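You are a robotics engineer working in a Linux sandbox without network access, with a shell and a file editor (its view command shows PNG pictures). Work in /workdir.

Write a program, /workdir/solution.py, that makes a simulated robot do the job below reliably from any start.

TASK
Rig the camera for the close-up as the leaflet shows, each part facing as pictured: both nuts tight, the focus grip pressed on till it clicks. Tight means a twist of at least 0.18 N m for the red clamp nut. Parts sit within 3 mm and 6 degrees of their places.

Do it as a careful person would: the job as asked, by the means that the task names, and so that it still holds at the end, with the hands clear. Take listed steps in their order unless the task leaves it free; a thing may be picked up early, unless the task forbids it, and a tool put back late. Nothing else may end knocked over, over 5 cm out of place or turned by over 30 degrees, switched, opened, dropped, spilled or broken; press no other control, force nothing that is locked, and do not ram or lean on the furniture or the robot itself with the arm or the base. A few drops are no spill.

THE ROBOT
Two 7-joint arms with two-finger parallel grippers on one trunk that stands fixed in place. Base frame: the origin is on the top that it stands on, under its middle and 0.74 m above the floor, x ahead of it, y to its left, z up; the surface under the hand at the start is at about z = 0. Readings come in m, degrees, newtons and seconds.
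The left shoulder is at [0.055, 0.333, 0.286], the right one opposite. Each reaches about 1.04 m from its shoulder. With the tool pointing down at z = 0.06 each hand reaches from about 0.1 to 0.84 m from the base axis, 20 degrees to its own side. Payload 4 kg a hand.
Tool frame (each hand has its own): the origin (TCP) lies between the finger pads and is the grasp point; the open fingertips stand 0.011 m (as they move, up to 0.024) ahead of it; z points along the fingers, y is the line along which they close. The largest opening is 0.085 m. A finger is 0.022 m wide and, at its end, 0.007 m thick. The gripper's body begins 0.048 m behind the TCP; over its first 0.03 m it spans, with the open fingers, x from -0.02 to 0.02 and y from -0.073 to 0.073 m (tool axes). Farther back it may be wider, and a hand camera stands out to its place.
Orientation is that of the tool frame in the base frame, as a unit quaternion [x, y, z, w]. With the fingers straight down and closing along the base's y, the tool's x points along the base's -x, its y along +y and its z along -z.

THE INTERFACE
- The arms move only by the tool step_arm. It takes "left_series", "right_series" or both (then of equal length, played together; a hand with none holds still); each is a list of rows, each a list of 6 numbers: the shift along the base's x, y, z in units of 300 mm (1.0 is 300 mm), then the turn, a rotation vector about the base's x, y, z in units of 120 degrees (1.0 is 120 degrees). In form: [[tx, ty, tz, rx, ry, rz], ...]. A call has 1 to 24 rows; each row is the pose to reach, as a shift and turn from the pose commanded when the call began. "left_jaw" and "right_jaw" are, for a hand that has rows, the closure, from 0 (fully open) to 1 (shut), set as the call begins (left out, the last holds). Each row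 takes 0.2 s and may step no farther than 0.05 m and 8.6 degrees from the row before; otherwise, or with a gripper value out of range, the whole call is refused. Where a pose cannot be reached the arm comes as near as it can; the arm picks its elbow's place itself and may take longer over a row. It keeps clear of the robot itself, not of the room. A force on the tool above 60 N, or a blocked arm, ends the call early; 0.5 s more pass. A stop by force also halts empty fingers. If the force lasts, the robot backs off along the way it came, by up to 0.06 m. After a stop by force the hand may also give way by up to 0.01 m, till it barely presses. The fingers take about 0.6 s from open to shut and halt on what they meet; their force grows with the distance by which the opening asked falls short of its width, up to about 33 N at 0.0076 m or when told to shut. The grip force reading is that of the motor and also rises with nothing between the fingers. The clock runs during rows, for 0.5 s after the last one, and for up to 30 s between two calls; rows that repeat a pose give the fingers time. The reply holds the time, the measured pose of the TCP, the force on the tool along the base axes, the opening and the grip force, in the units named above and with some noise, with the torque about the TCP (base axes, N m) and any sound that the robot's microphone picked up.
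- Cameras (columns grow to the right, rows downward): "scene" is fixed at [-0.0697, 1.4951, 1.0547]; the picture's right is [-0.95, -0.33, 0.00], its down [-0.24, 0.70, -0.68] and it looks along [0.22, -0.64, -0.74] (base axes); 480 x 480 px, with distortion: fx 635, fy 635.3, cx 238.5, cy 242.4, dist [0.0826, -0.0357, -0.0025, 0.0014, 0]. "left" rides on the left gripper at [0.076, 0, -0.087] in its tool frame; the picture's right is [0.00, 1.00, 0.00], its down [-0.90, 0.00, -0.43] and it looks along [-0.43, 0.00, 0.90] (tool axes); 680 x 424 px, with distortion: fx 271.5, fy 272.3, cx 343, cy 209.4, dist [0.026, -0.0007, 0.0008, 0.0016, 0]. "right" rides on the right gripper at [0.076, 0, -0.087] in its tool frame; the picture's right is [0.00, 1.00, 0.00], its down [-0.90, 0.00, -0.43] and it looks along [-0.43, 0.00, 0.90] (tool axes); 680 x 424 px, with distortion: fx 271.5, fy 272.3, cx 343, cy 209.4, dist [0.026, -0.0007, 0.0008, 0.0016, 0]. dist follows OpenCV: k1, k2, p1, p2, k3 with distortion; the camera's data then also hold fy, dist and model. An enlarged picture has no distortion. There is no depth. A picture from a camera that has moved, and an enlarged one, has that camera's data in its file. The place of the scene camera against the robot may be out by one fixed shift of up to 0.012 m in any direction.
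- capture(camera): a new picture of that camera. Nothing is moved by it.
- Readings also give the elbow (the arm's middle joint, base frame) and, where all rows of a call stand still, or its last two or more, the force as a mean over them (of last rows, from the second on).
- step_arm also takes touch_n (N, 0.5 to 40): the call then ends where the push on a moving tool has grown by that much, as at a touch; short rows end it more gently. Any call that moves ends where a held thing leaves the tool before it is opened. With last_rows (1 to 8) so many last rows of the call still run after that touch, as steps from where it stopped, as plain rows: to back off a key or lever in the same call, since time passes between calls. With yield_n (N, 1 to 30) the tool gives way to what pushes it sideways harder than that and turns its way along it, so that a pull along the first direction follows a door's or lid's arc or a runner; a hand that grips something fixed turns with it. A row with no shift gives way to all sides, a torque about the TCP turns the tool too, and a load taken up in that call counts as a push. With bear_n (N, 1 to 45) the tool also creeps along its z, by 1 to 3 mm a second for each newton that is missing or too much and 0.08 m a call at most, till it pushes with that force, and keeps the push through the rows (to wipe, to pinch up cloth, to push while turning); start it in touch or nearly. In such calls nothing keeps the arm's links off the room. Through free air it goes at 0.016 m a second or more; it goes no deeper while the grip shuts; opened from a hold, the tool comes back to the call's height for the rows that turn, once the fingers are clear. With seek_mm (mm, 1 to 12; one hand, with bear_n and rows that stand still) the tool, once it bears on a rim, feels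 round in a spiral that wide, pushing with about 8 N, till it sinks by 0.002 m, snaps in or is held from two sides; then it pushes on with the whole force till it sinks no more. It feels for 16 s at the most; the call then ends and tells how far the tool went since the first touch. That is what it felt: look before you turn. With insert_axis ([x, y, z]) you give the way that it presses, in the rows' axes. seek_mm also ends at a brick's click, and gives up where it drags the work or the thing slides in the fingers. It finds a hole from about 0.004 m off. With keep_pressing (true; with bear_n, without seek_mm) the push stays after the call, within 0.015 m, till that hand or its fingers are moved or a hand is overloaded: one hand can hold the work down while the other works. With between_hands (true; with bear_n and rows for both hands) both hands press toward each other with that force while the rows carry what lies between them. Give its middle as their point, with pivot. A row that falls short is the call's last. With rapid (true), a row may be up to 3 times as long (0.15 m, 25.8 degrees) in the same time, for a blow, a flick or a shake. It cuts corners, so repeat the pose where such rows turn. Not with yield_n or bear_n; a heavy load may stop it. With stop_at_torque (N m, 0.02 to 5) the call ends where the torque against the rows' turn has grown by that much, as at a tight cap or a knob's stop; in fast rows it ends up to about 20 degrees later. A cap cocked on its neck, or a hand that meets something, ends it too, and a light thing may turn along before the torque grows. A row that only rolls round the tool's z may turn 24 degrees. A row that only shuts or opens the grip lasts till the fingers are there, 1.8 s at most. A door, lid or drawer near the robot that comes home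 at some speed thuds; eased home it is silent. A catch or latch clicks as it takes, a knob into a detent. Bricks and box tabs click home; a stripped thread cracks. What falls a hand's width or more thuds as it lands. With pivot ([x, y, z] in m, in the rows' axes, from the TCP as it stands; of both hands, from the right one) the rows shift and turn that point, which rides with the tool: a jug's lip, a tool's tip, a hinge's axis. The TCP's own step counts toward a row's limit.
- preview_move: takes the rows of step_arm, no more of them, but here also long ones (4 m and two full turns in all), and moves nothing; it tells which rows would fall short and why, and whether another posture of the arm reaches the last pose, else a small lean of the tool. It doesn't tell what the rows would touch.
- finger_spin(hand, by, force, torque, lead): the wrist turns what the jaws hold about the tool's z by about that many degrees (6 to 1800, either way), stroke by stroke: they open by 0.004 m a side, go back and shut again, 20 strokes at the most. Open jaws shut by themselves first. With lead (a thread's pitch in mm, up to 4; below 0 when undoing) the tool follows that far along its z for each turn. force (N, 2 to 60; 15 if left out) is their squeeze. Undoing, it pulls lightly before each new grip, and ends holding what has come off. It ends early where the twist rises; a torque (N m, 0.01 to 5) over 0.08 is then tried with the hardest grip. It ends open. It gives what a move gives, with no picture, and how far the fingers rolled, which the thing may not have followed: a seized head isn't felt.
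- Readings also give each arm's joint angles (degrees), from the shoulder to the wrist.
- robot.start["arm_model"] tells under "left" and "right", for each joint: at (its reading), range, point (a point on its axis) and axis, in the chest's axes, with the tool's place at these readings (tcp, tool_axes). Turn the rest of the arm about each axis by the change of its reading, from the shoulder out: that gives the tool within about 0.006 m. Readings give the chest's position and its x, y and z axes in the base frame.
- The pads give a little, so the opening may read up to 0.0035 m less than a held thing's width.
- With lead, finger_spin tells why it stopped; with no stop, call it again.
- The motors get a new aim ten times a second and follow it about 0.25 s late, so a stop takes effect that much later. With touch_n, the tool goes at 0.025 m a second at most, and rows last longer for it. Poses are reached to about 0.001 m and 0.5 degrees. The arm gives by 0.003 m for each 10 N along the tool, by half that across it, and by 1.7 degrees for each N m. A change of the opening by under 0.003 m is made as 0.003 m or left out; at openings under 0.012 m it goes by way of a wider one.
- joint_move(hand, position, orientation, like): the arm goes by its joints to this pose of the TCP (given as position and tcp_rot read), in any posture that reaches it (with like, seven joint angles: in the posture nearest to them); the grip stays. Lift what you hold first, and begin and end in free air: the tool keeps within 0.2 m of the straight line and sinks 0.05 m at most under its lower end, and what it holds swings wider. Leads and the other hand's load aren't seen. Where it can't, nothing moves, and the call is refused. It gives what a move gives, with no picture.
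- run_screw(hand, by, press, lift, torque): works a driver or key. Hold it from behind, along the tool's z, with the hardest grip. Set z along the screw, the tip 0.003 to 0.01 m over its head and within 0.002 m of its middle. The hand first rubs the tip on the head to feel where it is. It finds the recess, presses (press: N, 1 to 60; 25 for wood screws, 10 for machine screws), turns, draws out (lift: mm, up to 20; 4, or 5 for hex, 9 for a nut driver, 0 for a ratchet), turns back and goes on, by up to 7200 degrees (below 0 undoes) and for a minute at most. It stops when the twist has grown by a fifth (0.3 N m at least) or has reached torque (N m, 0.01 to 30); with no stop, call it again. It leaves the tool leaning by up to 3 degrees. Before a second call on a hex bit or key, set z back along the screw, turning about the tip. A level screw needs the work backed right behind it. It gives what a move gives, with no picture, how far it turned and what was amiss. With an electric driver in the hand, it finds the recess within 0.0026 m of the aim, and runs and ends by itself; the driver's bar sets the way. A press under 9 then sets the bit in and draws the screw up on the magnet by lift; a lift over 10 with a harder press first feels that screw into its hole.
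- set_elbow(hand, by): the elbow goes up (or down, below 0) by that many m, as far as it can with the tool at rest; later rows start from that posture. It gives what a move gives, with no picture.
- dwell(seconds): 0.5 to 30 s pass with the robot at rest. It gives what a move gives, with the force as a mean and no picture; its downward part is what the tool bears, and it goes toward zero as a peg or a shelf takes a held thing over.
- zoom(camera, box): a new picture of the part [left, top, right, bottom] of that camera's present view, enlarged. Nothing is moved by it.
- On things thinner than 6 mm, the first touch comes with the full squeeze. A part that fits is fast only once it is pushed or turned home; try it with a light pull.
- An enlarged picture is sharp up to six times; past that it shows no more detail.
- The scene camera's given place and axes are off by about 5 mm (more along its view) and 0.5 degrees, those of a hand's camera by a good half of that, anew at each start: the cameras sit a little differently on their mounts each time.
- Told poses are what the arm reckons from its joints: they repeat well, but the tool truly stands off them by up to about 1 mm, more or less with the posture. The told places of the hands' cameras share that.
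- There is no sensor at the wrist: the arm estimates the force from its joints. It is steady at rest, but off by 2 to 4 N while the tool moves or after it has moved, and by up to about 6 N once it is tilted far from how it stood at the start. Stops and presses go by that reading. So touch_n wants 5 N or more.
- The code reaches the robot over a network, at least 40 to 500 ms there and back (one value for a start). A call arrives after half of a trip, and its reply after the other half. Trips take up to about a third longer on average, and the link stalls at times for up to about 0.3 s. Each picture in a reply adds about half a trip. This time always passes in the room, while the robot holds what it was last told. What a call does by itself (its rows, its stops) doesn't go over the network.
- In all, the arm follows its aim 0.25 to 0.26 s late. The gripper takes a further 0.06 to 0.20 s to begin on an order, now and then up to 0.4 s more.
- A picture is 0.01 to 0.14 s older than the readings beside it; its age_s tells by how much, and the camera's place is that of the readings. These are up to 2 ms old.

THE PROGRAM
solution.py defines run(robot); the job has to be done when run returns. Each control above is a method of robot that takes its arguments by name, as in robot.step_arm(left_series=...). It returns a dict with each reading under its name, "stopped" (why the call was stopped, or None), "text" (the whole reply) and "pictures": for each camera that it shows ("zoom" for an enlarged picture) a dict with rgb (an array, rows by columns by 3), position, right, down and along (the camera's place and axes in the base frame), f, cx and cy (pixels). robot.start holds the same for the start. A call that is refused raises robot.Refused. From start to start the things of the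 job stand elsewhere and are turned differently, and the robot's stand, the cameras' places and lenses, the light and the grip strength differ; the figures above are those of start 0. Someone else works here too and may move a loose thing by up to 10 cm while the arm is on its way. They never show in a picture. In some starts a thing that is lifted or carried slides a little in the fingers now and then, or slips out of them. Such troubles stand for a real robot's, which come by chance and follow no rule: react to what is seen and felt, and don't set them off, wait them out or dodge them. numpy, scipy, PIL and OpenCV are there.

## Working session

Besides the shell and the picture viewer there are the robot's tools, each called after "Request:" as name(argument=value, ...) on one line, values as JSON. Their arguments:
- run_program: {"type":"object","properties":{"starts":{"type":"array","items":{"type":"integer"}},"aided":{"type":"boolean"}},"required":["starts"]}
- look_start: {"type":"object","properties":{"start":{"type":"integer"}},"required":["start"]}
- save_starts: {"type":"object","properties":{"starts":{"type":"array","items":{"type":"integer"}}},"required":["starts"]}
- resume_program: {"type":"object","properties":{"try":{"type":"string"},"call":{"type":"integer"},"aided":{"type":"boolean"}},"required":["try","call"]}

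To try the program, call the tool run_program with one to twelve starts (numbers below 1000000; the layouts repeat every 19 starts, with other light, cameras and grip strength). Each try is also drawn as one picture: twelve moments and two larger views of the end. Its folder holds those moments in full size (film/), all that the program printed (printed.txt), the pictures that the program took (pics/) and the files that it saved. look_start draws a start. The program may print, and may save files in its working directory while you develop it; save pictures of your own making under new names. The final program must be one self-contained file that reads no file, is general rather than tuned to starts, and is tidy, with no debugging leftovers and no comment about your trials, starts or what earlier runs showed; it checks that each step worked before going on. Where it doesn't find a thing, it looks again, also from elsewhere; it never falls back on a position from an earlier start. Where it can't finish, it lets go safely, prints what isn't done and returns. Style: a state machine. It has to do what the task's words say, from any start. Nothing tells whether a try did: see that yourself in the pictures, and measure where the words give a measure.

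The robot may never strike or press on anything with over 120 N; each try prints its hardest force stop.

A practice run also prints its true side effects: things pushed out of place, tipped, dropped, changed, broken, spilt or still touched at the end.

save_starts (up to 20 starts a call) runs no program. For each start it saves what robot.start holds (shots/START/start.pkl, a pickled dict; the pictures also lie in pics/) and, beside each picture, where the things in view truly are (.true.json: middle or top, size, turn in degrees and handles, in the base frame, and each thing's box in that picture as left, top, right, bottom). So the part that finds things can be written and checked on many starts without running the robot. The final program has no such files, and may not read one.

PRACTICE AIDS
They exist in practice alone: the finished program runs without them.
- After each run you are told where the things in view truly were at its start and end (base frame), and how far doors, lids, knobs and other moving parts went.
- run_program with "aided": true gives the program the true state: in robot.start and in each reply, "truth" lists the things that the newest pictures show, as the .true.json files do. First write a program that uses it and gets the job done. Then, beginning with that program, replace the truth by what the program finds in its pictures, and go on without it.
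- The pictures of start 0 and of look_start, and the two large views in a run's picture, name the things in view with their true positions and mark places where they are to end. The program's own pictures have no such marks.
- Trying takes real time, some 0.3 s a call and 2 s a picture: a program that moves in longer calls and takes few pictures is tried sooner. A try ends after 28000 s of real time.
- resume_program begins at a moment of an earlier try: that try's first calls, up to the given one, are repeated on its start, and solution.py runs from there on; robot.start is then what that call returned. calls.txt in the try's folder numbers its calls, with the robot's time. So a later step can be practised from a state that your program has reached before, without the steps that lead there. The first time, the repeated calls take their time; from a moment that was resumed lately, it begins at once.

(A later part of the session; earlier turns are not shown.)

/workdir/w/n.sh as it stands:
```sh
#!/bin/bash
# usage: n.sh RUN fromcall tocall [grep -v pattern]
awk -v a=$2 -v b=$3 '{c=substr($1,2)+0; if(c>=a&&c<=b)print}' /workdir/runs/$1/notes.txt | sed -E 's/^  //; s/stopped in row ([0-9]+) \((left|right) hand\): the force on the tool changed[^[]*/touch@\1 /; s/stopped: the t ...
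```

```bash
cd /workdir; sed -n '148p' runs/023_start34/log.txt | cut -c1-200; w/n.sh 023_start35 610 736 'sled 0|load' | cut -c1-140; w/n.sh 023_start47 340 400 'sled 0|load' | cut -c1-140;  w/n.sh 023_start32 455 500 'sled 0|load' | cut -c1-140
```

```text
148 t=316.2 insert step_arm {'right_series': 7, 'touch_n': 7.0} p=[0.4328, 0.2633, 0.0391] F=[2.1, 0.6, 1.6] w=0.024 q=[63.5, 70.5, 22.0, 35.3, -21.2, 76.4, -140.5] stopped in row 5 (right hand): the 
c612 v207 inspect [e0.77 c0.57 x1.9 s0.51] [e0.96 c0.39 x1.0 s0.50] (0.0003 0.310) [485.2 -18.7 4.2]
c615 v207 gripped None 0.0040 35.000 [-0.1 -0.3 0.2 -0.1 -4 0.5]
c616 v208 in hand [e0.96 c0.52 x0.4 s0.51] [-0.7 0.1 0] [0.1 -0.1 0.1]
c617 v208 !! grasp: the left arm stopped: stopped in row 5 (left hand): the held thing left the tool; the commanded pose is now the measured
c623 v211 looked round [] [('diffuser', array([590.6, -1.3, 2.1]), 89.99892332972189)]
c630 v214 appraise [e0.87 c0.96 x3.0 s0.82] [-0.7 -0.3 0.6] [e0.89 c0.97 x3.0 s0.84] [-1 -0.7 0.5] 1.145
c630 v214 appraise [e0.77 c0.75 x3.0 s0.62] [0.4 0.1 -0.6] [e0.77 c0.75 x3.0 s0.62] [0.5 0.2 -0.6] 0.0811
c630 v214 appraise [e0.54 c0.93 x3.0 s0.49] [-0.1 0 0.4] [e0.55 c0.93 x3.0 s0.50] [-0.6 -0.1 0.7] 0.875
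c630 v214 appraise [e0.81 c0.51 x1.2 s0.49] [0 0 -0.8] [e0.47 c0.66 x1.9 s0.34] [4.6 -1.3 23.4] 5.132
c630 v214 appraise [e0.93 c0.76 x1.4 s0.73] [0 0 -0.3] [e0.64 c0.71 x1.6 s0.48] [0.6 -0.2 8.2] 1.079
c630 v214 appraise [e0.95 c0.96 x1.6 s0.87] [-0.1 0 0.3] [e0.94 c0.97 x1.7 s0.87] [-0.3 0.4 0.8] 0.713
c630 v214 appraise [e0.40 c0.53 x0.5 s0.22] [-0.1 0 -0.1] [e0.54 c0.47 x0.4 s0.27] [-0.7 -0.6 4.5] 10.359
c630 v214 appraise [e0.75 c0.81 x2.2 s0.62] [0.4 0 -0.6] [e0.76 c0.81 x2.2 s0.62] [0.3 -0.1 -0.5] 1.084
c630 v214 == t=1735 step 18 diffuser left l15/15 tilt 90/90 w44 open 62/62 cost 7.1 STAGE
c634 v216 inspect [e0.88 c0.94 x2.0 s0.81] [e0.95 c0.97 x1.0 s0.84] (0.0006 0.0421) [576.7 -28.5 2.3]
c637 v216 gripped None 0.0000 29.100 [0 -0.2 3 -3.2 -0.7 -1.4]
c637 v216 !! grasp: the fingers did not close on the diffuser
c642 v216 == t=1786 step 18 diffuser right l15/15 tilt 90/90 w44 open 62/62 cost 7.9 STAGE
c646 v218 inspect [e0.93 c0.93 x2.0 s0.84] [e0.96 c0.95 x1.0 s0.84] (0.0128 3.641) [566.1 -21.3 2.2]
c649 v218 gripped None 0.0440 38.500 [0.1 0.2 0.7 3.3 1.2 2.3]
c650 v219 in hand [e0.93 c0.93 x1.0 s0.80] [0.6 0.2 0.2] [0 -0.1 0]
c660 v221 inserted 0 None [0.3 0.2 0.9 1.3 0.2 -1.5] [-1.0, -0.8, 2.5]
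c664 v221 == t=1842 step 18 diffuser left l45/45 tilt 90/0 w44 open 62/52 cost 3.9 
c670 v223 inspect [e0.96 c0.94 x2.0 s0.88] [e0.95 c0.92 x1.0 s0.81] (0.0007 0.154) [230.5 -3.4 2.2]
c673 v223 gripped None 0.0440 38.400 [0.9 0 -0.5 -0.1 -1.1 2.7]
c674 v224 in hand [e0.98 c0.92 x1.0 s0.84] [1 0.2 0.3] [0 -0.4 -0.1]
c675 v224 !! grasp: the left arm stopped: stopped in row 6 (left hand): the held thing left the tool; the commanded pose is now the measured
c681 v227 looked round [] [('diffuser', array([310.2, -5.2, 2.1]), 89.9993854011027)]
c688 v230 appraise [e0.87 c0.96 x3.0 s0.82] [-0.7 -0.3 0.6] [e0.88 c0.97 x3.0 s0.83] [-1 -0.6 0.6] 1.025
c688 v230 appraise [e0.77 c0.76 x3.0 s0.62] [0.4 0.1 -0.4] [e0.78 c0.76 x3.0 s0.62] [0.5 0.1 -0.4] 0.109
c688 v230 appraise [e0.54 c0.93 x3.0 s0.50] [-0.2 -0.1 0.5] [e0.54 c0.93 x3.0 s0.50] [-0.7 -0.1 0.9] 0.850
c688 v230 appraise [e0.83 c0.52 x1.2 s0.51] [0 0 -0.8] [e0.60 c0.47 x1.3 s0.35] [2.1 -2 2.7] 9.045
c688 v230 appraise [e0.93 c0.74 x1.4 s0.71] [0 0 -0.3] [e0.63 c0.61 x1.3 s0.43] [1.4 0.4 0.2] 7.876
c688 v230 appraise [e0.95 c0.96 x1.6 s0.87] [-0.1 0 0.5] [e0.92 c0.96 x1.7 s0.85] [-0.3 0.5 1.1] 0.690
c688 v230 appraise [e0.36 c0.55 x0.5 s0.20] [-0.2 0 -0.2] [e0.52 c0.33 x0.6 s0.24] [0.2 2.3 3.4] 0.719
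c695 v233 appraise [e0.89 c0.40 x1.1 s0.47] [0 0.6 -0.2] [e0.77 c0.60 x1.5 s0.52] [-0.6 1.4 9.5] 3.089
c695 v233 == t=1935 step 18 diffuser left l45/45 tilt 90/0 w44 open 62/52 cost 3.8 
c700 v235 inspect [e0.98 c0.97 x2.0 s0.91] [e0.98 c0.97 x1.0 s0.88] (0.0003 0.0125) [279.9 -4.8 2.3]
c703 v235 gripped None 0.0440 39.100 [0.1 0.2 0.2 -0.3 0.6 0]
c704 v236 in hand [e0.97 c0.91 x1.0 s0.83] [0 -0.3 0.5] [0.1 -0.5 -0.4]
c706 v236 HEARD carry heard: thud | stopped in row 6 (left hand): the held thing left the tool; the commanded pose is now the measured one
c706 v236 !! carry: the left arm stopped: stopped in row 6 (left hand): the held thing left the tool; the commanded pose is now the measured
c712 v239 looked round [] [('diffuser', array([291.1, -26.5, 2.1]), 90.00017412478886)]
c714 v239 == t=2001 step 18 diffuser right l45/45 tilt 90/0 w44 open 62/52 cost 4.9 
c718 v241 inspect [e0.97 c0.84 x2.0 s0.82] [e0.97 c0.86 x1.0 s0.80] (0.0009 0.164) [293.5 -57.3 2.1]
c721 v241 gripped None 0.0440 39.000 [-0.5 -0.1 0.2 2.2 0.8 2.4]
c722 v242 in hand [e0.98 c0.89 x1.0 s0.82] [-0.3 0.5 0.6] [-0.1 -0.5 0.2]
c729 v245 host 0.763 [0 0 0 0.8 0 0.5]
c731 v245 inserted 0 None [0.1 0.3 -0.5 0.1 0.2 -1.9] [-2.7, -0.6, -0.5]
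c732 v246 settle -0.291
c735 v247 appraise [e0.64 c0.89 x0.9 s0.53] [0.1 -0.1 -1.8] [e0.67 c0.70 x1.0 s0.48] [12.8 -3.6 8.2] 12.556
c735 v247 !! the camera is rigged
c341 v108 gripped None 0.0040 35.200 [0.3 0.1 0.2 4.3 0 -2.7]
c342 v109 in hand [e0.81 c0.88 x0.6 s0.63] [-1.2 -0.1 0] [0 0 0]
c343 v109 !! grasp: the right arm stopped: stopped in row 5 (right hand): the held thing left the tool; the commanded pose is now the measur
c349 v112 looked round [] [('cartridge', array([489.4, -259.8, 12.6]), 113.86404481023095)]
c358 v115 appraise [e0.78 c0.83 x2.6 s0.66] [0.2 0.6 -1.2] [e0.79 c0.83 x2.6 s0.67] [0.1 0.9 -1.5] 0.532
c358 v115 !! choose: no hand can take the cartridge
c365 v118 looked round [] [('cartridge', array([484.5, -260 , 22]), 0.00019726051635980687)]
c368 v118 == t=1092 step 9 cartridge right l0/0 tilt 0/0 w4 open 22/12 cost 0.8 
c372 v120 inspect [e0.94 c0.76 x1.7 s0.74] [e0.94 c0.73 x1.0 s0.70] (0.0008 1.456) [484.8 -259.3 4]
c375 v120 gripped None 0.0040 36.100 [-0.4 -0.2 -0.1 1.9 4 5.2]
c376 v121 in hand [e0.76 c0.84 x0.6 s0.58] [-1.4 -0.2 0] [0 -0.1 0]
c383 v124 host 0.815 [0 0 0 0.9 -1.2 11.4]
c385 v124 inserted 0 it touched something [0.1 0.7 16.1 2.7 0.2 1.6] [-0.6, 0.7, 0.7]
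c388 v125 host 0.807 [0 0 0 0 -1 3.8]
c390 v125 inserted 1 it touched something [-0.2 0.5 15.9 -3.6 -2.1 -0.2] [0.3, -1.4, 0.8]
c393 v126 host 0.827 [0 0 0 0 -0.9 1.4]
c395 v126 inserted 2 it touched something [0.4 0.4 16.1 -1.5 -4.1 -1.1] [-1.4, -1.8, 0.4]
c398 v127 host 0.835 [0 0 0 -0.3 -0.6 0.4]
c400 v127 inserted 3 None [-0.5 0 0 0.5 -1 -1] [-1.3, 0.2, 0.3]
c455 v143 gripped None 0.0368 29.400 [-0.1 0.1 -0.1 0.2 2 -2.2]
c456 v144 in hand [e0.94 c1.00 x1.0 s0.86] [0.7 0.3 -0.1] [0 -0.1 0]
c458 v144 HEARD carry heard: thud | stopped in row 6 (left hand): the held thing left the tool; the commanded pose is now the measured one
c458 v144 !! carry: the left arm stopped: stopped in row 6 (left hand): the held thing left the tool; the commanded pose is now the measured
c464 v147 looked round [] [('battery', array([535.2, 340.5, 25]), 0.001120928065833854)]
c471 v150 appraise [e0.79 c1.00 x1.9 s0.75] [-0.2 0.2 0.2] [e0.83 c1.00 x1.9 s0.79] [0.8 -2.7 0.7] 6.251
c471 v150 appraise [e0.80 c0.83 x2.6 s0.68] [0.2 -0.1 -1.4] [e0.80 c0.83 x2.6 s0.68] [0.1 -0.1 -1.5] 0.720
c471 v150 == t=1323 step 10 battery left l0/0 tilt 0/0 w37 open 55/45 cost 0.0 
c475 v152 inspect [e0.97 c0.98 x2.0 s0.92] [e0.99 c0.97 x1.0 s0.88] (0.0011 179.808) [534.8 340.9 1]
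c475 v152 == t=1334 step 10 battery left l1/0 tilt 1/0 w37 open 55/45 cost 0.0 
c479 v154 inspect [e0.98 c0.98 x2.0 s0.92] [e0.99 c0.97 x1.0 s0.88] (0.0001 0.0715) [534.8 340.9 0.9]
c482 v154 gripped None 0.0368 29.800 [0.4 -0.2 -0.6 0.8 1 -0.5]
c483 v155 in hand [e0.98 c1.00 x1.0 s0.89] [0.1 0.5 0] [-0.1 -0.4 0.1]
c490 v158 host 0.886 [0 0 0 1 0.3 -1.7]
c492 v158 inserted 0 it touched something [-0.3 -0.1 0.8 2.3 -1.1 -0.6] [-3.8, -2.4, 0.3]
c493 v159 settle 1.326
c496 v160 appraise [e0.96 c0.47 x0.6 s0.51] [0 -0.2 1.5] [e0.95 c0.48 x0.6 s0.52] [-0.2 -0.4 1.9] 0.521
c496 v160 == t=1374 step 11 hood left l12/12 tilt 0/0 w48 open 66/56 cost 0.2 
c500 v162 inspect [e0.90 c0.93 x2.0 s0.81] [e0.92 c0.92 x1.0 s0.79] (0.0003 0.233) [446.7 310.2 -0.1]
```

```bash
cd /workdir; wc -l w/src/*.py
```

```text
   230 w/src/10_geometry.py
   277 w/src/20_parts.py
   363 w/src/30_vision.py
   238 w/src/40_bench.py
   244 w/src/50_arm.py
   302 w/src/60_planner.py
   251 w/src/70_pilot.py
   474 w/src/80_job.py
  2379 total
```

```bash
cd /workdir; cat w/src/80_job.py | head -420
```

```text
# ---------------------------------------------------------------- the job

HOSTS = {host for _, host, _ in LEAFLET}
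FASTENED = ('nut', 'grip')
SURROUNDS = Shape([box(both(45), both(45), (-15, 20), DARK)]).corners
PINNED, PIN_TOUCH = ('clamp', 'nut', 'grip'), 15.0
FEELERS = ((0, 0), (0, 0), (1.1, 0), (-1.1, 0), (0, -0.9), (0, 0.9), (2.4, 0), (-2.4, 0), (1.2, -1.2), (-1.2, 1.2),
           (-1.2, -1.2), (1.2, 1.2), (4, 0), (-4, 0))
NUT_TORQUE, NUT_PITCH, PRESS_FORCE = 0.3, 1.0, 36.0
PATIENCE, MOST_ROUNDS, MOST_REVIEWS = 10, 24, 4


class Job(Pilot):
    """The state machine; each state is a method that returns the next state."""

    def __init__(self, robot):
        super().__init__(robot)
        self.fitted, self.origins = {}, {}
        self.step, self.move, self.lost_at = None, None, None
        self.setbacks, self.rounds, self.fastenings = Counter(), Counter(), Counter()
        self.attempts, self.searches, self.reviews, self.review_due = 0, 0, 0, False

    def run(self):
        state = self.survey
        while state:
            try:
                state = state()
            except Setback as setback:
                print(f'{state.__name__}: {setback}')
                self.setbacks[self.step] += 1
                state = self.recover if self.setbacks[self.step] < PATIENCE else self.finish

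    # Finding things

    def survey(self):
        """Finds the sled and the kit, and how the left camera sits on its hand."""
        self.fold()
        views = self.tour(FIRST_STOPS, 40 * self.setbacks[None])
        shape = SHAPES['sled']
        guess = Sweep(views, (0.2, -0.1), (0.5, 0.8), 0.17).search(shape, np.eye(4), 360, 1)[0][1]
        frame, self.arm.correction = calibrate(alone(shape), guess, views, self.arm.correction, 8 * MM)
        if judge(shape, frame, views).score < KINDS['sled'].proof:
            raise Setback('the sled is not in sight')
        self.bench.things = [Thing('sled', frame)]
        self.make_room()
        views += self.tour(MORE_STOPS)
        self.travel(tool_pose((frame[0, 3] + 0.05, frame[1, 3], SURVEY_HEIGHT), 180, (0, 30)))
        views.append(self.look())
        self.calibrate_on(self.bench.sled, views)
        self.bench.map_table(self.bench.recognise_all(views))
        return self.search if self.bench.lacks_parts() else self.choose

    def search(self):
        """Looks over the whole table for what is missing, from other sides than before."""
        self.searches += 1
        views = self.tour(FIRST_STOPS + MORE_STOPS, 70 * (-1) ** self.searches)
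        for rack in self.bench.all_of('card rack') if any(self.bench.missing(kind) for kind in CARDS) else ():
            views += self.circle(rack.centre, 0.16, (-110, 0, 110), apply(rack.frame, rack.shape.corners * 1.5))
        self.bench.recognise_all(views, 0.8)
        note('searched', [kind for kind in KINDS if self.bench.missing(kind)])
        if self.step is not None and not self.candidates():
            kind = LEAFLET[self.step][0]
            self.bench.fallen.add(kind)
            self.bench.recognise_all(views, 0.8)
            if not self.candidates():
                raise Setback(f'the {kind} is not in sight')
        return self.choose

    def lose(self, place, fallen):
        """Forgets where the part is, so that it will be looked for round this place."""
        self.bench.things.remove(self.part)
        self.held, self.lost_at = None, place * [1, 1, 0]
        if fallen:
            self.bench.fallen.add(self.part.kind)
            self.review_due = True

    def look_round(self):
        """Looks for a part round the place where it was lost."""
        place, self.lost_at = self.lost_at, None
        self.bench.refresh(self.circle(place, 0.2, (-110, 0, 110)), place, self.review_due)
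        note('looked round', [kind for kind in KINDS if self.bench.missing(kind)], [(t.kind, t.centre * 1e3, tilt_of(t.frame)) for t in self.bench.all_of(self.part.kind)])
        return self.search if self.bench.lacks_parts() else self.choose

    # Choosing and taking a part

    def candidates(self):
        """The parts that could serve for the present step; one that already lies on the rig comes first."""
        parts = [part for part in self.bench.all_of(LEAFLET[self.step][0]) if part not in self.fitted.values()]
        return [part for part in parts if part.host] or parts

    def choose(self):
        """Plans the next move toward the leaflet's first open step."""
        if self.lost_at is not None:
            return self.look_round
        if self.review_due and self.reviews < MOST_REVIEWS:
            return self.review
        self.step = next((step for step in range(len(LEAFLET)) if step not in self.fitted), None)
        self.rounds[self.step] += 1
        if self.step is None or self.rounds[self.step] > MOST_ROUNDS:
            return self.finish
        parts = self.candidates()
        if not parts:
            return self.search
        for self.part in parts:
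            if self.is_home(self.part.frame):
                self.part.put(self.goal(), self.seat()[0])
                return self.examine
        moves = [move for move in (self.planner.plan(part, *self.seat()) for part in parts) if move]
        if not moves and self.setbacks[self.step]:
            moves = [move for move in (self.planner.clearing(part, *self.seat()) for part in parts) if move]
        if not moves:
            self.planner.failed.clear()
            if self.part.host:
                self.part.put(self.goal(), self.part.host)
            else:
                self.lose(self.part.centre, False)
            raise Setback(f'no hand can take the {self.part.kind}')
        self.move = min(moves, key=lambda move: move.cost)
        self.part = self.move.part
        self.use(self.move.arm)
        if not self.arm.calibrated:
            self.calibrate_on(self.bench.sled if self.move.host else self.part)
        return self.inspect

    def seat(self):
        """What the present step's part goes on, and its pose in that thing's frame."""
        _, host, place = LEAFLET[self.step]
        return self.bench.all_of(host)[0], shift(np.array(place) * MM)

    def goal(self):
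        host, seat = self.seat()
        return host.frame @ seat

    def rule_out(self, frame, reason=''):
        """Keeps the planner from choosing the present grasp again at this pose of the part; gives the setback."""
        self.planner.failed.append((self.arm, self.move.grasp, frame))
        return Setback(reason)

    def inspect(self):
        """Measures the part closely, just before taking it."""
        move, part = self.move, self.part
        hover = raised(part.frame @ move.grasp.tool, BACK_OFF, move.entry.way)
        if not self.planner.route(self.arm, self.arm.aim, hover, move.entry.opening, self.obstacles()):
            raise self.rule_out(part.frame, f'there is no free way to the {part.kind}')
        spins = not KINDS[part.kind].period and abs(part.frame[2, 2]) > 0.99
        views = [] if spins and not part.host and part.kind not in self.bench.fallen else self.look_across(part, hover, 0.02)
        self.travel(hover, move.entry.opening)
        views.append(self.look_at(part, 0.02))
        sweep = Sweep(views, part.centre - 0.04, part.centre + 0.04, 0.16)
        verdict, frame = self.bench.locate(part.kind, sweep, part)
        if part.host or part.kind in self.bench.fallen:
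            verdict, frame = self.bench.locate_askew(part.kind, sweep, (verdict, frame), part)
        latest = judge(part.shape, frame, views[-1:], self.obstacles(part))
        note('inspect', verdict, latest, apart(frame, part.frame), frame[:3, 3] * 1e3)
        if verdict.score < 0.36 or verdict.colours < 0.3 or latest.score < 0.3:
            self.bench.rejected.append((part.kind, part.frame))
            self.lose(part.centre, part.host is not None)
            raise Setback(f'the {part.kind} is not where it was')
        if spins and frame[2, 2] * part.frame[2, 2] > 0.99:
            frame = swivelled(frame, frame[:3, 3], UP, yaw_of(part.frame) - yaw_of(frame))
        distance, angle = apart(frame, part.frame)
        part.put(frame, part.host)
        move.entry = self.planner.entry(self.arm, part, frame, move.grasp)
        return self.grasp if move.entry and distance < 0.015 and angle < 20 else self.choose

    def grasp(self):
        """Closes the fingers on the part and lifts it clear."""
        move, arm, part = self.move, self.arm, self.part
        tool = part.frame @ move.grasp.tool
        self.line(raised(tool, BACK_OFF - 0.01, move.entry.way), width=move.entry.opening)
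        stopped = arm.play(between(arm.aim, tool, 0.005), touch_n=TOUCH)
        if stopped and apart(arm.tool, tool)[0] > 2 * MM:
            raise self.rule_out(part.frame, f'the fingers met something on their way to the {part.kind}')
        arm.set_width(0)
        note('gripped', stopped, arm.width, arm.reading('grip_force'), difference(tool, arm.tool) * 1e3)
        if not self.is_gripped():
            raise self.rule_out(part.frame, f'the fingers did not close on the {part.kind}')
        view = self.look(self.near_pads(part.frame))
        held = self.fit_load(view, inverse(move.grasp.tool), 3 * MM, GRIPPED)
        note('in hand', self.judge_load(view, held), (held - inverse(move.grasp.tool))[:3, 3] * 1e3, np.degrees(difference(inverse(move.grasp.tool), held)[3:]))
        if self.judge_load(view, held).edges < 0.5 and self.setbacks[self.step] < 3:
            raise Setback(f'the {part.kind} does not sit in the hand as it should')
        self.held = held
        if not part.host:
            self.origins[part] = part.frame
        top = raised(arm.aim, move.entry.straight)
        self.follow(between(arm.aim, top, 0.008) + between(top, raised(top, BACK_OFF / 2, move.entry.way), 0.02))
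        return self.carry

    def is_gripped(self):
        width = self.move.grasp.width
        return max(width - 4.5 * MM, 1.5 * MM) < self.arm.width < width + 2.5 * MM

    # Putting it in its place

    def seat_tool(self, height):
        """The tool's pose that holds the part this high over its goal."""
        return raised(self.move.goal, height) @ inverse(self.held)

    def mouth(self):
        """How high over its goal the part meets its guides."""
        return KINDS[self.part.kind].guide * MM if self.move.host else self.move.exit.straight - 6 * MM

    def watch_load(self, *more):
        """A picture of the held part and of further points, and the part's pose in the hand by that picture."""
        if not self.is_gripped():
            raise Setback(f'the {self.part.kind} has left the hand')
        view = self.look(np.vstack([self.near_pads(self.arm.tool @ self.held), *more]))
        return view, self.track_load(view)

    def carry(self):
        """Brings the part high over its goal and makes sure of the sled and of the part's seat in the hand."""
        move, low = self.move, self.mouth() + 0.02
        over = self.bench.top_of(self.bench.sled, self.part) + 0.015 - move.goal[2, 3] - self.part.shape.low[2]
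        high = move.host and over > low and self.planner.reaches(self.arm, self.seat_tool(over))
        self.travel(self.seat_tool(over if high else low))
        self.held = self.watch_load()[1]
        if move.host and not self.measure_sled([self.hide_load(self.look(apply(move.goal, SURROUNDS * 1.8)))], 5 * MM):
            self.find_sled()
            fittings = self.planner.fittings(self.part, *self.seat(), (self.arm, move.grasp))
            self.move = fittings[0] if fittings else self.way_back()
            self.travel(self.seat_tool(self.mouth() + 0.02))
        self.line(self.seat_tool(self.mouth() + 0.02), 0.02)
        self.attempts = 0
        return self.align

    def way_back(self):
        """The move that returns the held part to where it was taken from, if the hand can; else the present move."""
        move, origin = self.move, self.origins[self.part]
        straight = 0.022 if self.part.kind in CARDS else 0.012
        access = self.planner.access(self.arm, self.part.shape, origin, move.grasp, self.obstacles(), PICK_MARGINS, straight)
        return replace(move, host=None, seat=origin, exit=access) if access else move

    def align(self):
        """Measures the held part and its seat in one picture, just above the guides."""
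        move = self.move
        self.line(self.seat_tool(self.mouth() + 0.006), 0.005, touch_n=TOUCH)
        view, self.held = self.watch_load(apply(raised(move.goal, self.mouth() / 2), SURROUNDS))
        if move.host:
            view = self.hide_load(view)
            if not self.measure_sled([view], 2.5 * MM):
                raise Setback('the sled is not where it was')
            if move.host.host:
                frame, share = self.refit(move.host, [view], 1.5 * MM, MEASURED)
                note('host', share, difference(move.host.frame, frame) * 1e3)
                move.host.put(frame, move.host.host)
        return self.insert

    def insert(self):
        """Lowers the part into its guides; each new attempt feels for them a little farther aside."""
        arm, mouth = self.arm, self.mouth()
        drop = KINDS[self.part.kind].drop * MM if self.move.host else 0.0
        aside = self.seat_tool(0)[:3, :2] @ FEELERS[self.attempts] * [MM, MM, 0]
        above, entered, seated = (shift(aside) @ self.seat_tool(height)
                                  for height in (mouth + 0.004, max(mouth - 0.005, drop), drop))
        self.line(above, 0.01)
        force = PIN_TOUCH if self.move.host and self.part.kind in PINNED else TOUCH
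        stopped = arm.play(between(above, entered, 0.0015) + between(entered, seated, 0.003), touch_n=force)
        short = arm.tool[2, 3] - seated[2, 3]
        note('inserted', self.attempts, stopped, difference(seated, arm.tool) * 1e3, arm.reading('wrist_force'))
        if not self.is_gripped():
            raise Setback(f'the {self.part.kind} has left the hand')
        if not self.move.host:
            return self.release if short < 0.007 else self.retry
        if short > max(mouth - 0.005 - drop, 0.002):
            return self.retry
        if short > 0.004:
            stopped = arm.play(between(arm.aim, seated, 0.002), touch_n=2 * TOUCH)
            note('pushed', stopped, difference(seated, arm.tool) * 1e3)
        return self.settle

    def settle(self):
        """Makes sure, before letting go, that the part went in and that neither it nor the bar gave way instead."""
        move, corners = self.move, self.part.shape.corners
        on_bar = move.host.kind == 'bar'
        view, held = self.watch_load(*([apply(move.host.frame, move.host.shape.corners)] if on_bar else []))
        rise = (apply(view.tool @ held, corners) - apply(move.goal, corners))[:, 2].max()
        note('settle', rise * 1e3 - KINDS[self.part.kind].drop)
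        if rise > (KINDS[self.part.kind].drop + 5.5) * MM and self.setbacks[self.step] < 2:
            return self.retry
        return self.retry if on_bar and self.is_tipped(move.host, self.hide_load(view)) else self.release

    def retry(self):
        """Lifts the part off the rim that it has met."""
        self.attempts += 1
        self.lift(self.mouth() + 0.006)
        if self.attempts == len(FEELERS):
            raise Setback(f'the {self.part.kind} does not go in')
        return self.align

    def lift(self, height):
        aim = self.arm.aim
        self.line(raised(aim, max(self.seat_tool(height)[2, 3] - aim[2, 3], 0.005)), 0.006)

    def release(self):
        """Opens the fingers and backs off."""
        move = self.move
        self.arm.set_width(move.exit.opening)
        self.held = None
        self.part.put(self.goal() if move.host else move.goal, move.host)
        self.line(raised(self.arm.aim, BACK_OFF, move.exit.way), 0.015)
        return self.verify if move.host else self.choose

    # Fastening

    def tighten(self):
        """Runs the nut down, centring the hand between turns, till the twist has stopped it twice running."""
        self.use(self.move.arm)
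        arm, stops, opening = self.arm, 0, 0.042
        tool = raised(self.move.goal @ self.move.grasp.tool, -2.5 * MM)
        self.travel(raised(tool, 0.045), opening)
        self.line(tool, 0.005, touch_n=TOUCH)
        for _ in range(9):
            reply = self.link.call('finger_spin', hand=arm.side, by=120 if stops else 720, torque=NUT_TORQUE, lead=NUT_PITCH)
            arm.forget_aim()
            note('spin', (arm.tool - tool)[:3, 3] * 1e3, reply['text'])
            stops = stops + 1 if 'twist' in (reply['stopped'] or '') else 0
            arm.set_width(opening)
            if stops == 2:
                self.fastenings[self.step] += 1
                self.line(raised(arm.aim, BACK_OFF), 0.015)
                return self.verify
            self.line(tool_pose(tool[:3, 3], yaw_and_lean(arm.tool)[0]), 0.01)
        raise Setback('the nut does not come tight')

    def press(self):
        """Presses the focus grip on with the shut fingertips till it is heard to snap in."""
        self.use(self.move.arm)
        top = raised(self.goal(), self.part.shape.high[2] + fingertip(0))
        tool = tool_pose(top[:3, 3], yaw_and_lean(self.move.goal @ self.move.grasp.tool)[0])
        self.travel(raised(tool, 0.04), 0.0)
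        self.line(raised(tool, 0.012), 0.01, touch_n=TOUCH)
        force = PRESS_FORCE + 4 * bool(self.setbacks[self.step])
        stopped = self.arm.play(between(self.arm.aim, raised(tool, -0.016), 0.0015), touch_n=force)
        note('pressed', stopped, difference(tool, self.arm.tool) * 1e3, self.arm.reading('wrist_force'), self.link.heard)
        self.line(raised(tool, BACK_OFF - 0.02), 0.012, FULL_OPENING / 2)
        if 'snap' not in self.link.heard and 'click' not in self.link.heard:
            raise Setback('the focus grip did not click')
        self.fastenings[self.step] += 1
        return self.verify

    # Checking

    def toward_goal(self, frame):
        return min(twins(self.part.kind, frame), key=lambda twin: apart(twin, self.goal())[1])

    def is_home(self, frame):
        """Whether the part would be on its seat at this pose; one that is yet to be fastened may stand higher."""
        offset = inverse(self.goal()) @ self.toward_goal(frame)
        if self.part.kind in FASTENED and not self.fastenings[self.step]:
            offset[2, 3] = max(offset[2, 3] - 0.007, min(offset[2, 3], 0))
        angle = apart(offset, np.eye(4))[1] if KINDS[self.part.kind].period else tilt_of(offset)
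        return np.linalg.norm(offset[:3, 3]) < 3 * MM and angle < 5

    def measure_fitted(self, views):
        self.measure_sled(views, 3 * MM, self.part)
        return self.appraise(self.part, self.goal(), views)

    def verify(self):
        """Looks whether the part sits on its seat."""
        part = self.part
        views = [self.look_at(part, 0.04)]
        if part.kind in HOSTS or part.kind == 'rod':
            views += self.look_across(part, self.arm.tool, 0.04)
        verdict, frame = self.measure_fitted(views)
        return self.accept(frame) if self.is_home(frame) and verdict.edges > 0.62 and verdict.score > 0.36 else self.examine

    def examine(self):
        """Looks all round a part that may not be on its seat; if it is not, it will be taken again."""
        part = self.part
        self.use(self.arms[0] if self.arms[0].posture(tool_pose(raised(self.goal(), 0.15)[:3, 3], 180)) else self.arm)
        distance = self.bench.top_of(part) - part.centre[2] + 0.08
        views = self.circle(part.centre, distance, (-110, 0, 110), apply(part.frame, part.shape.corners * 1.3))
        verdict, frame = self.measure_fitted(views)
        if verdict.edges < 0.7:
            sweep = Sweep(views, part.centre - 0.05, part.centre + 0.05, 0.16)
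            verdict, frame = self.bench.locate_askew(part.kind, sweep, (verdict, frame), part)
        fastenings = self.fastenings[self.step]
        if verdict.edges < 0.48 or verdict.score < 0.26:
            self.fastenings[self.step] = 0
            self.lose(part.centre, True)
            raise Setback(f'the {part.kind} is not on its seat')
        if self.is_home(frame) or fastenings > 1:
            return self.accept(frame)
        if fastenings:
            return self.fasten()
        part.put(frame, part.host)
        raise Setback(f'the {part.kind} sits askew')

    def fasten(self):
        return self.tighten if self.part.kind == 'nut' else self.press

    def accept(self, frame):
        """Counts the step as done once its part is fast; gives the next state."""
        part = self.part
        if part.kind in FASTENED and not self.fastenings[self.step]:
            return self.fasten()
        part.put(self.toward_goal(frame) if part.kind in HOSTS else self.goal(), part.host)
        self.fitted[self.step] = part
        self.review_due |= len(self.fitted) == len(LEAFLET)
        return self.choose

    def review(self):
        """Looks over the rig after a fall and at the end, and opens the step of a part that has left its seat."""
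        self.reviews, self.review_due = self.reviews + 1, False
        sled = self.bench.sled
        self.use(self.arms[0])
        views = self.circle(sled.centre, self.bench.top_of(sled) + 0.08, (-100, 0, 100))
        if not self.measure_sled(views, 4 * MM):
            self.find_sled()
        for step, part in reversed(self.fitted.items()):
            if part.kind not in FASTENED + ('rod', 'clamp') and len(self.bench.family(part)) == 1:
                self.step, self.part = step, part
                verdict, frame = self.appraise(part, self.goal(), views)
                if verdict.extent > 0.6 and (verdict.edges < 0.45 or not self.is_home(frame)):
                    del self.fitted[step]
                    self.review_due = True
                    return self.examine
```

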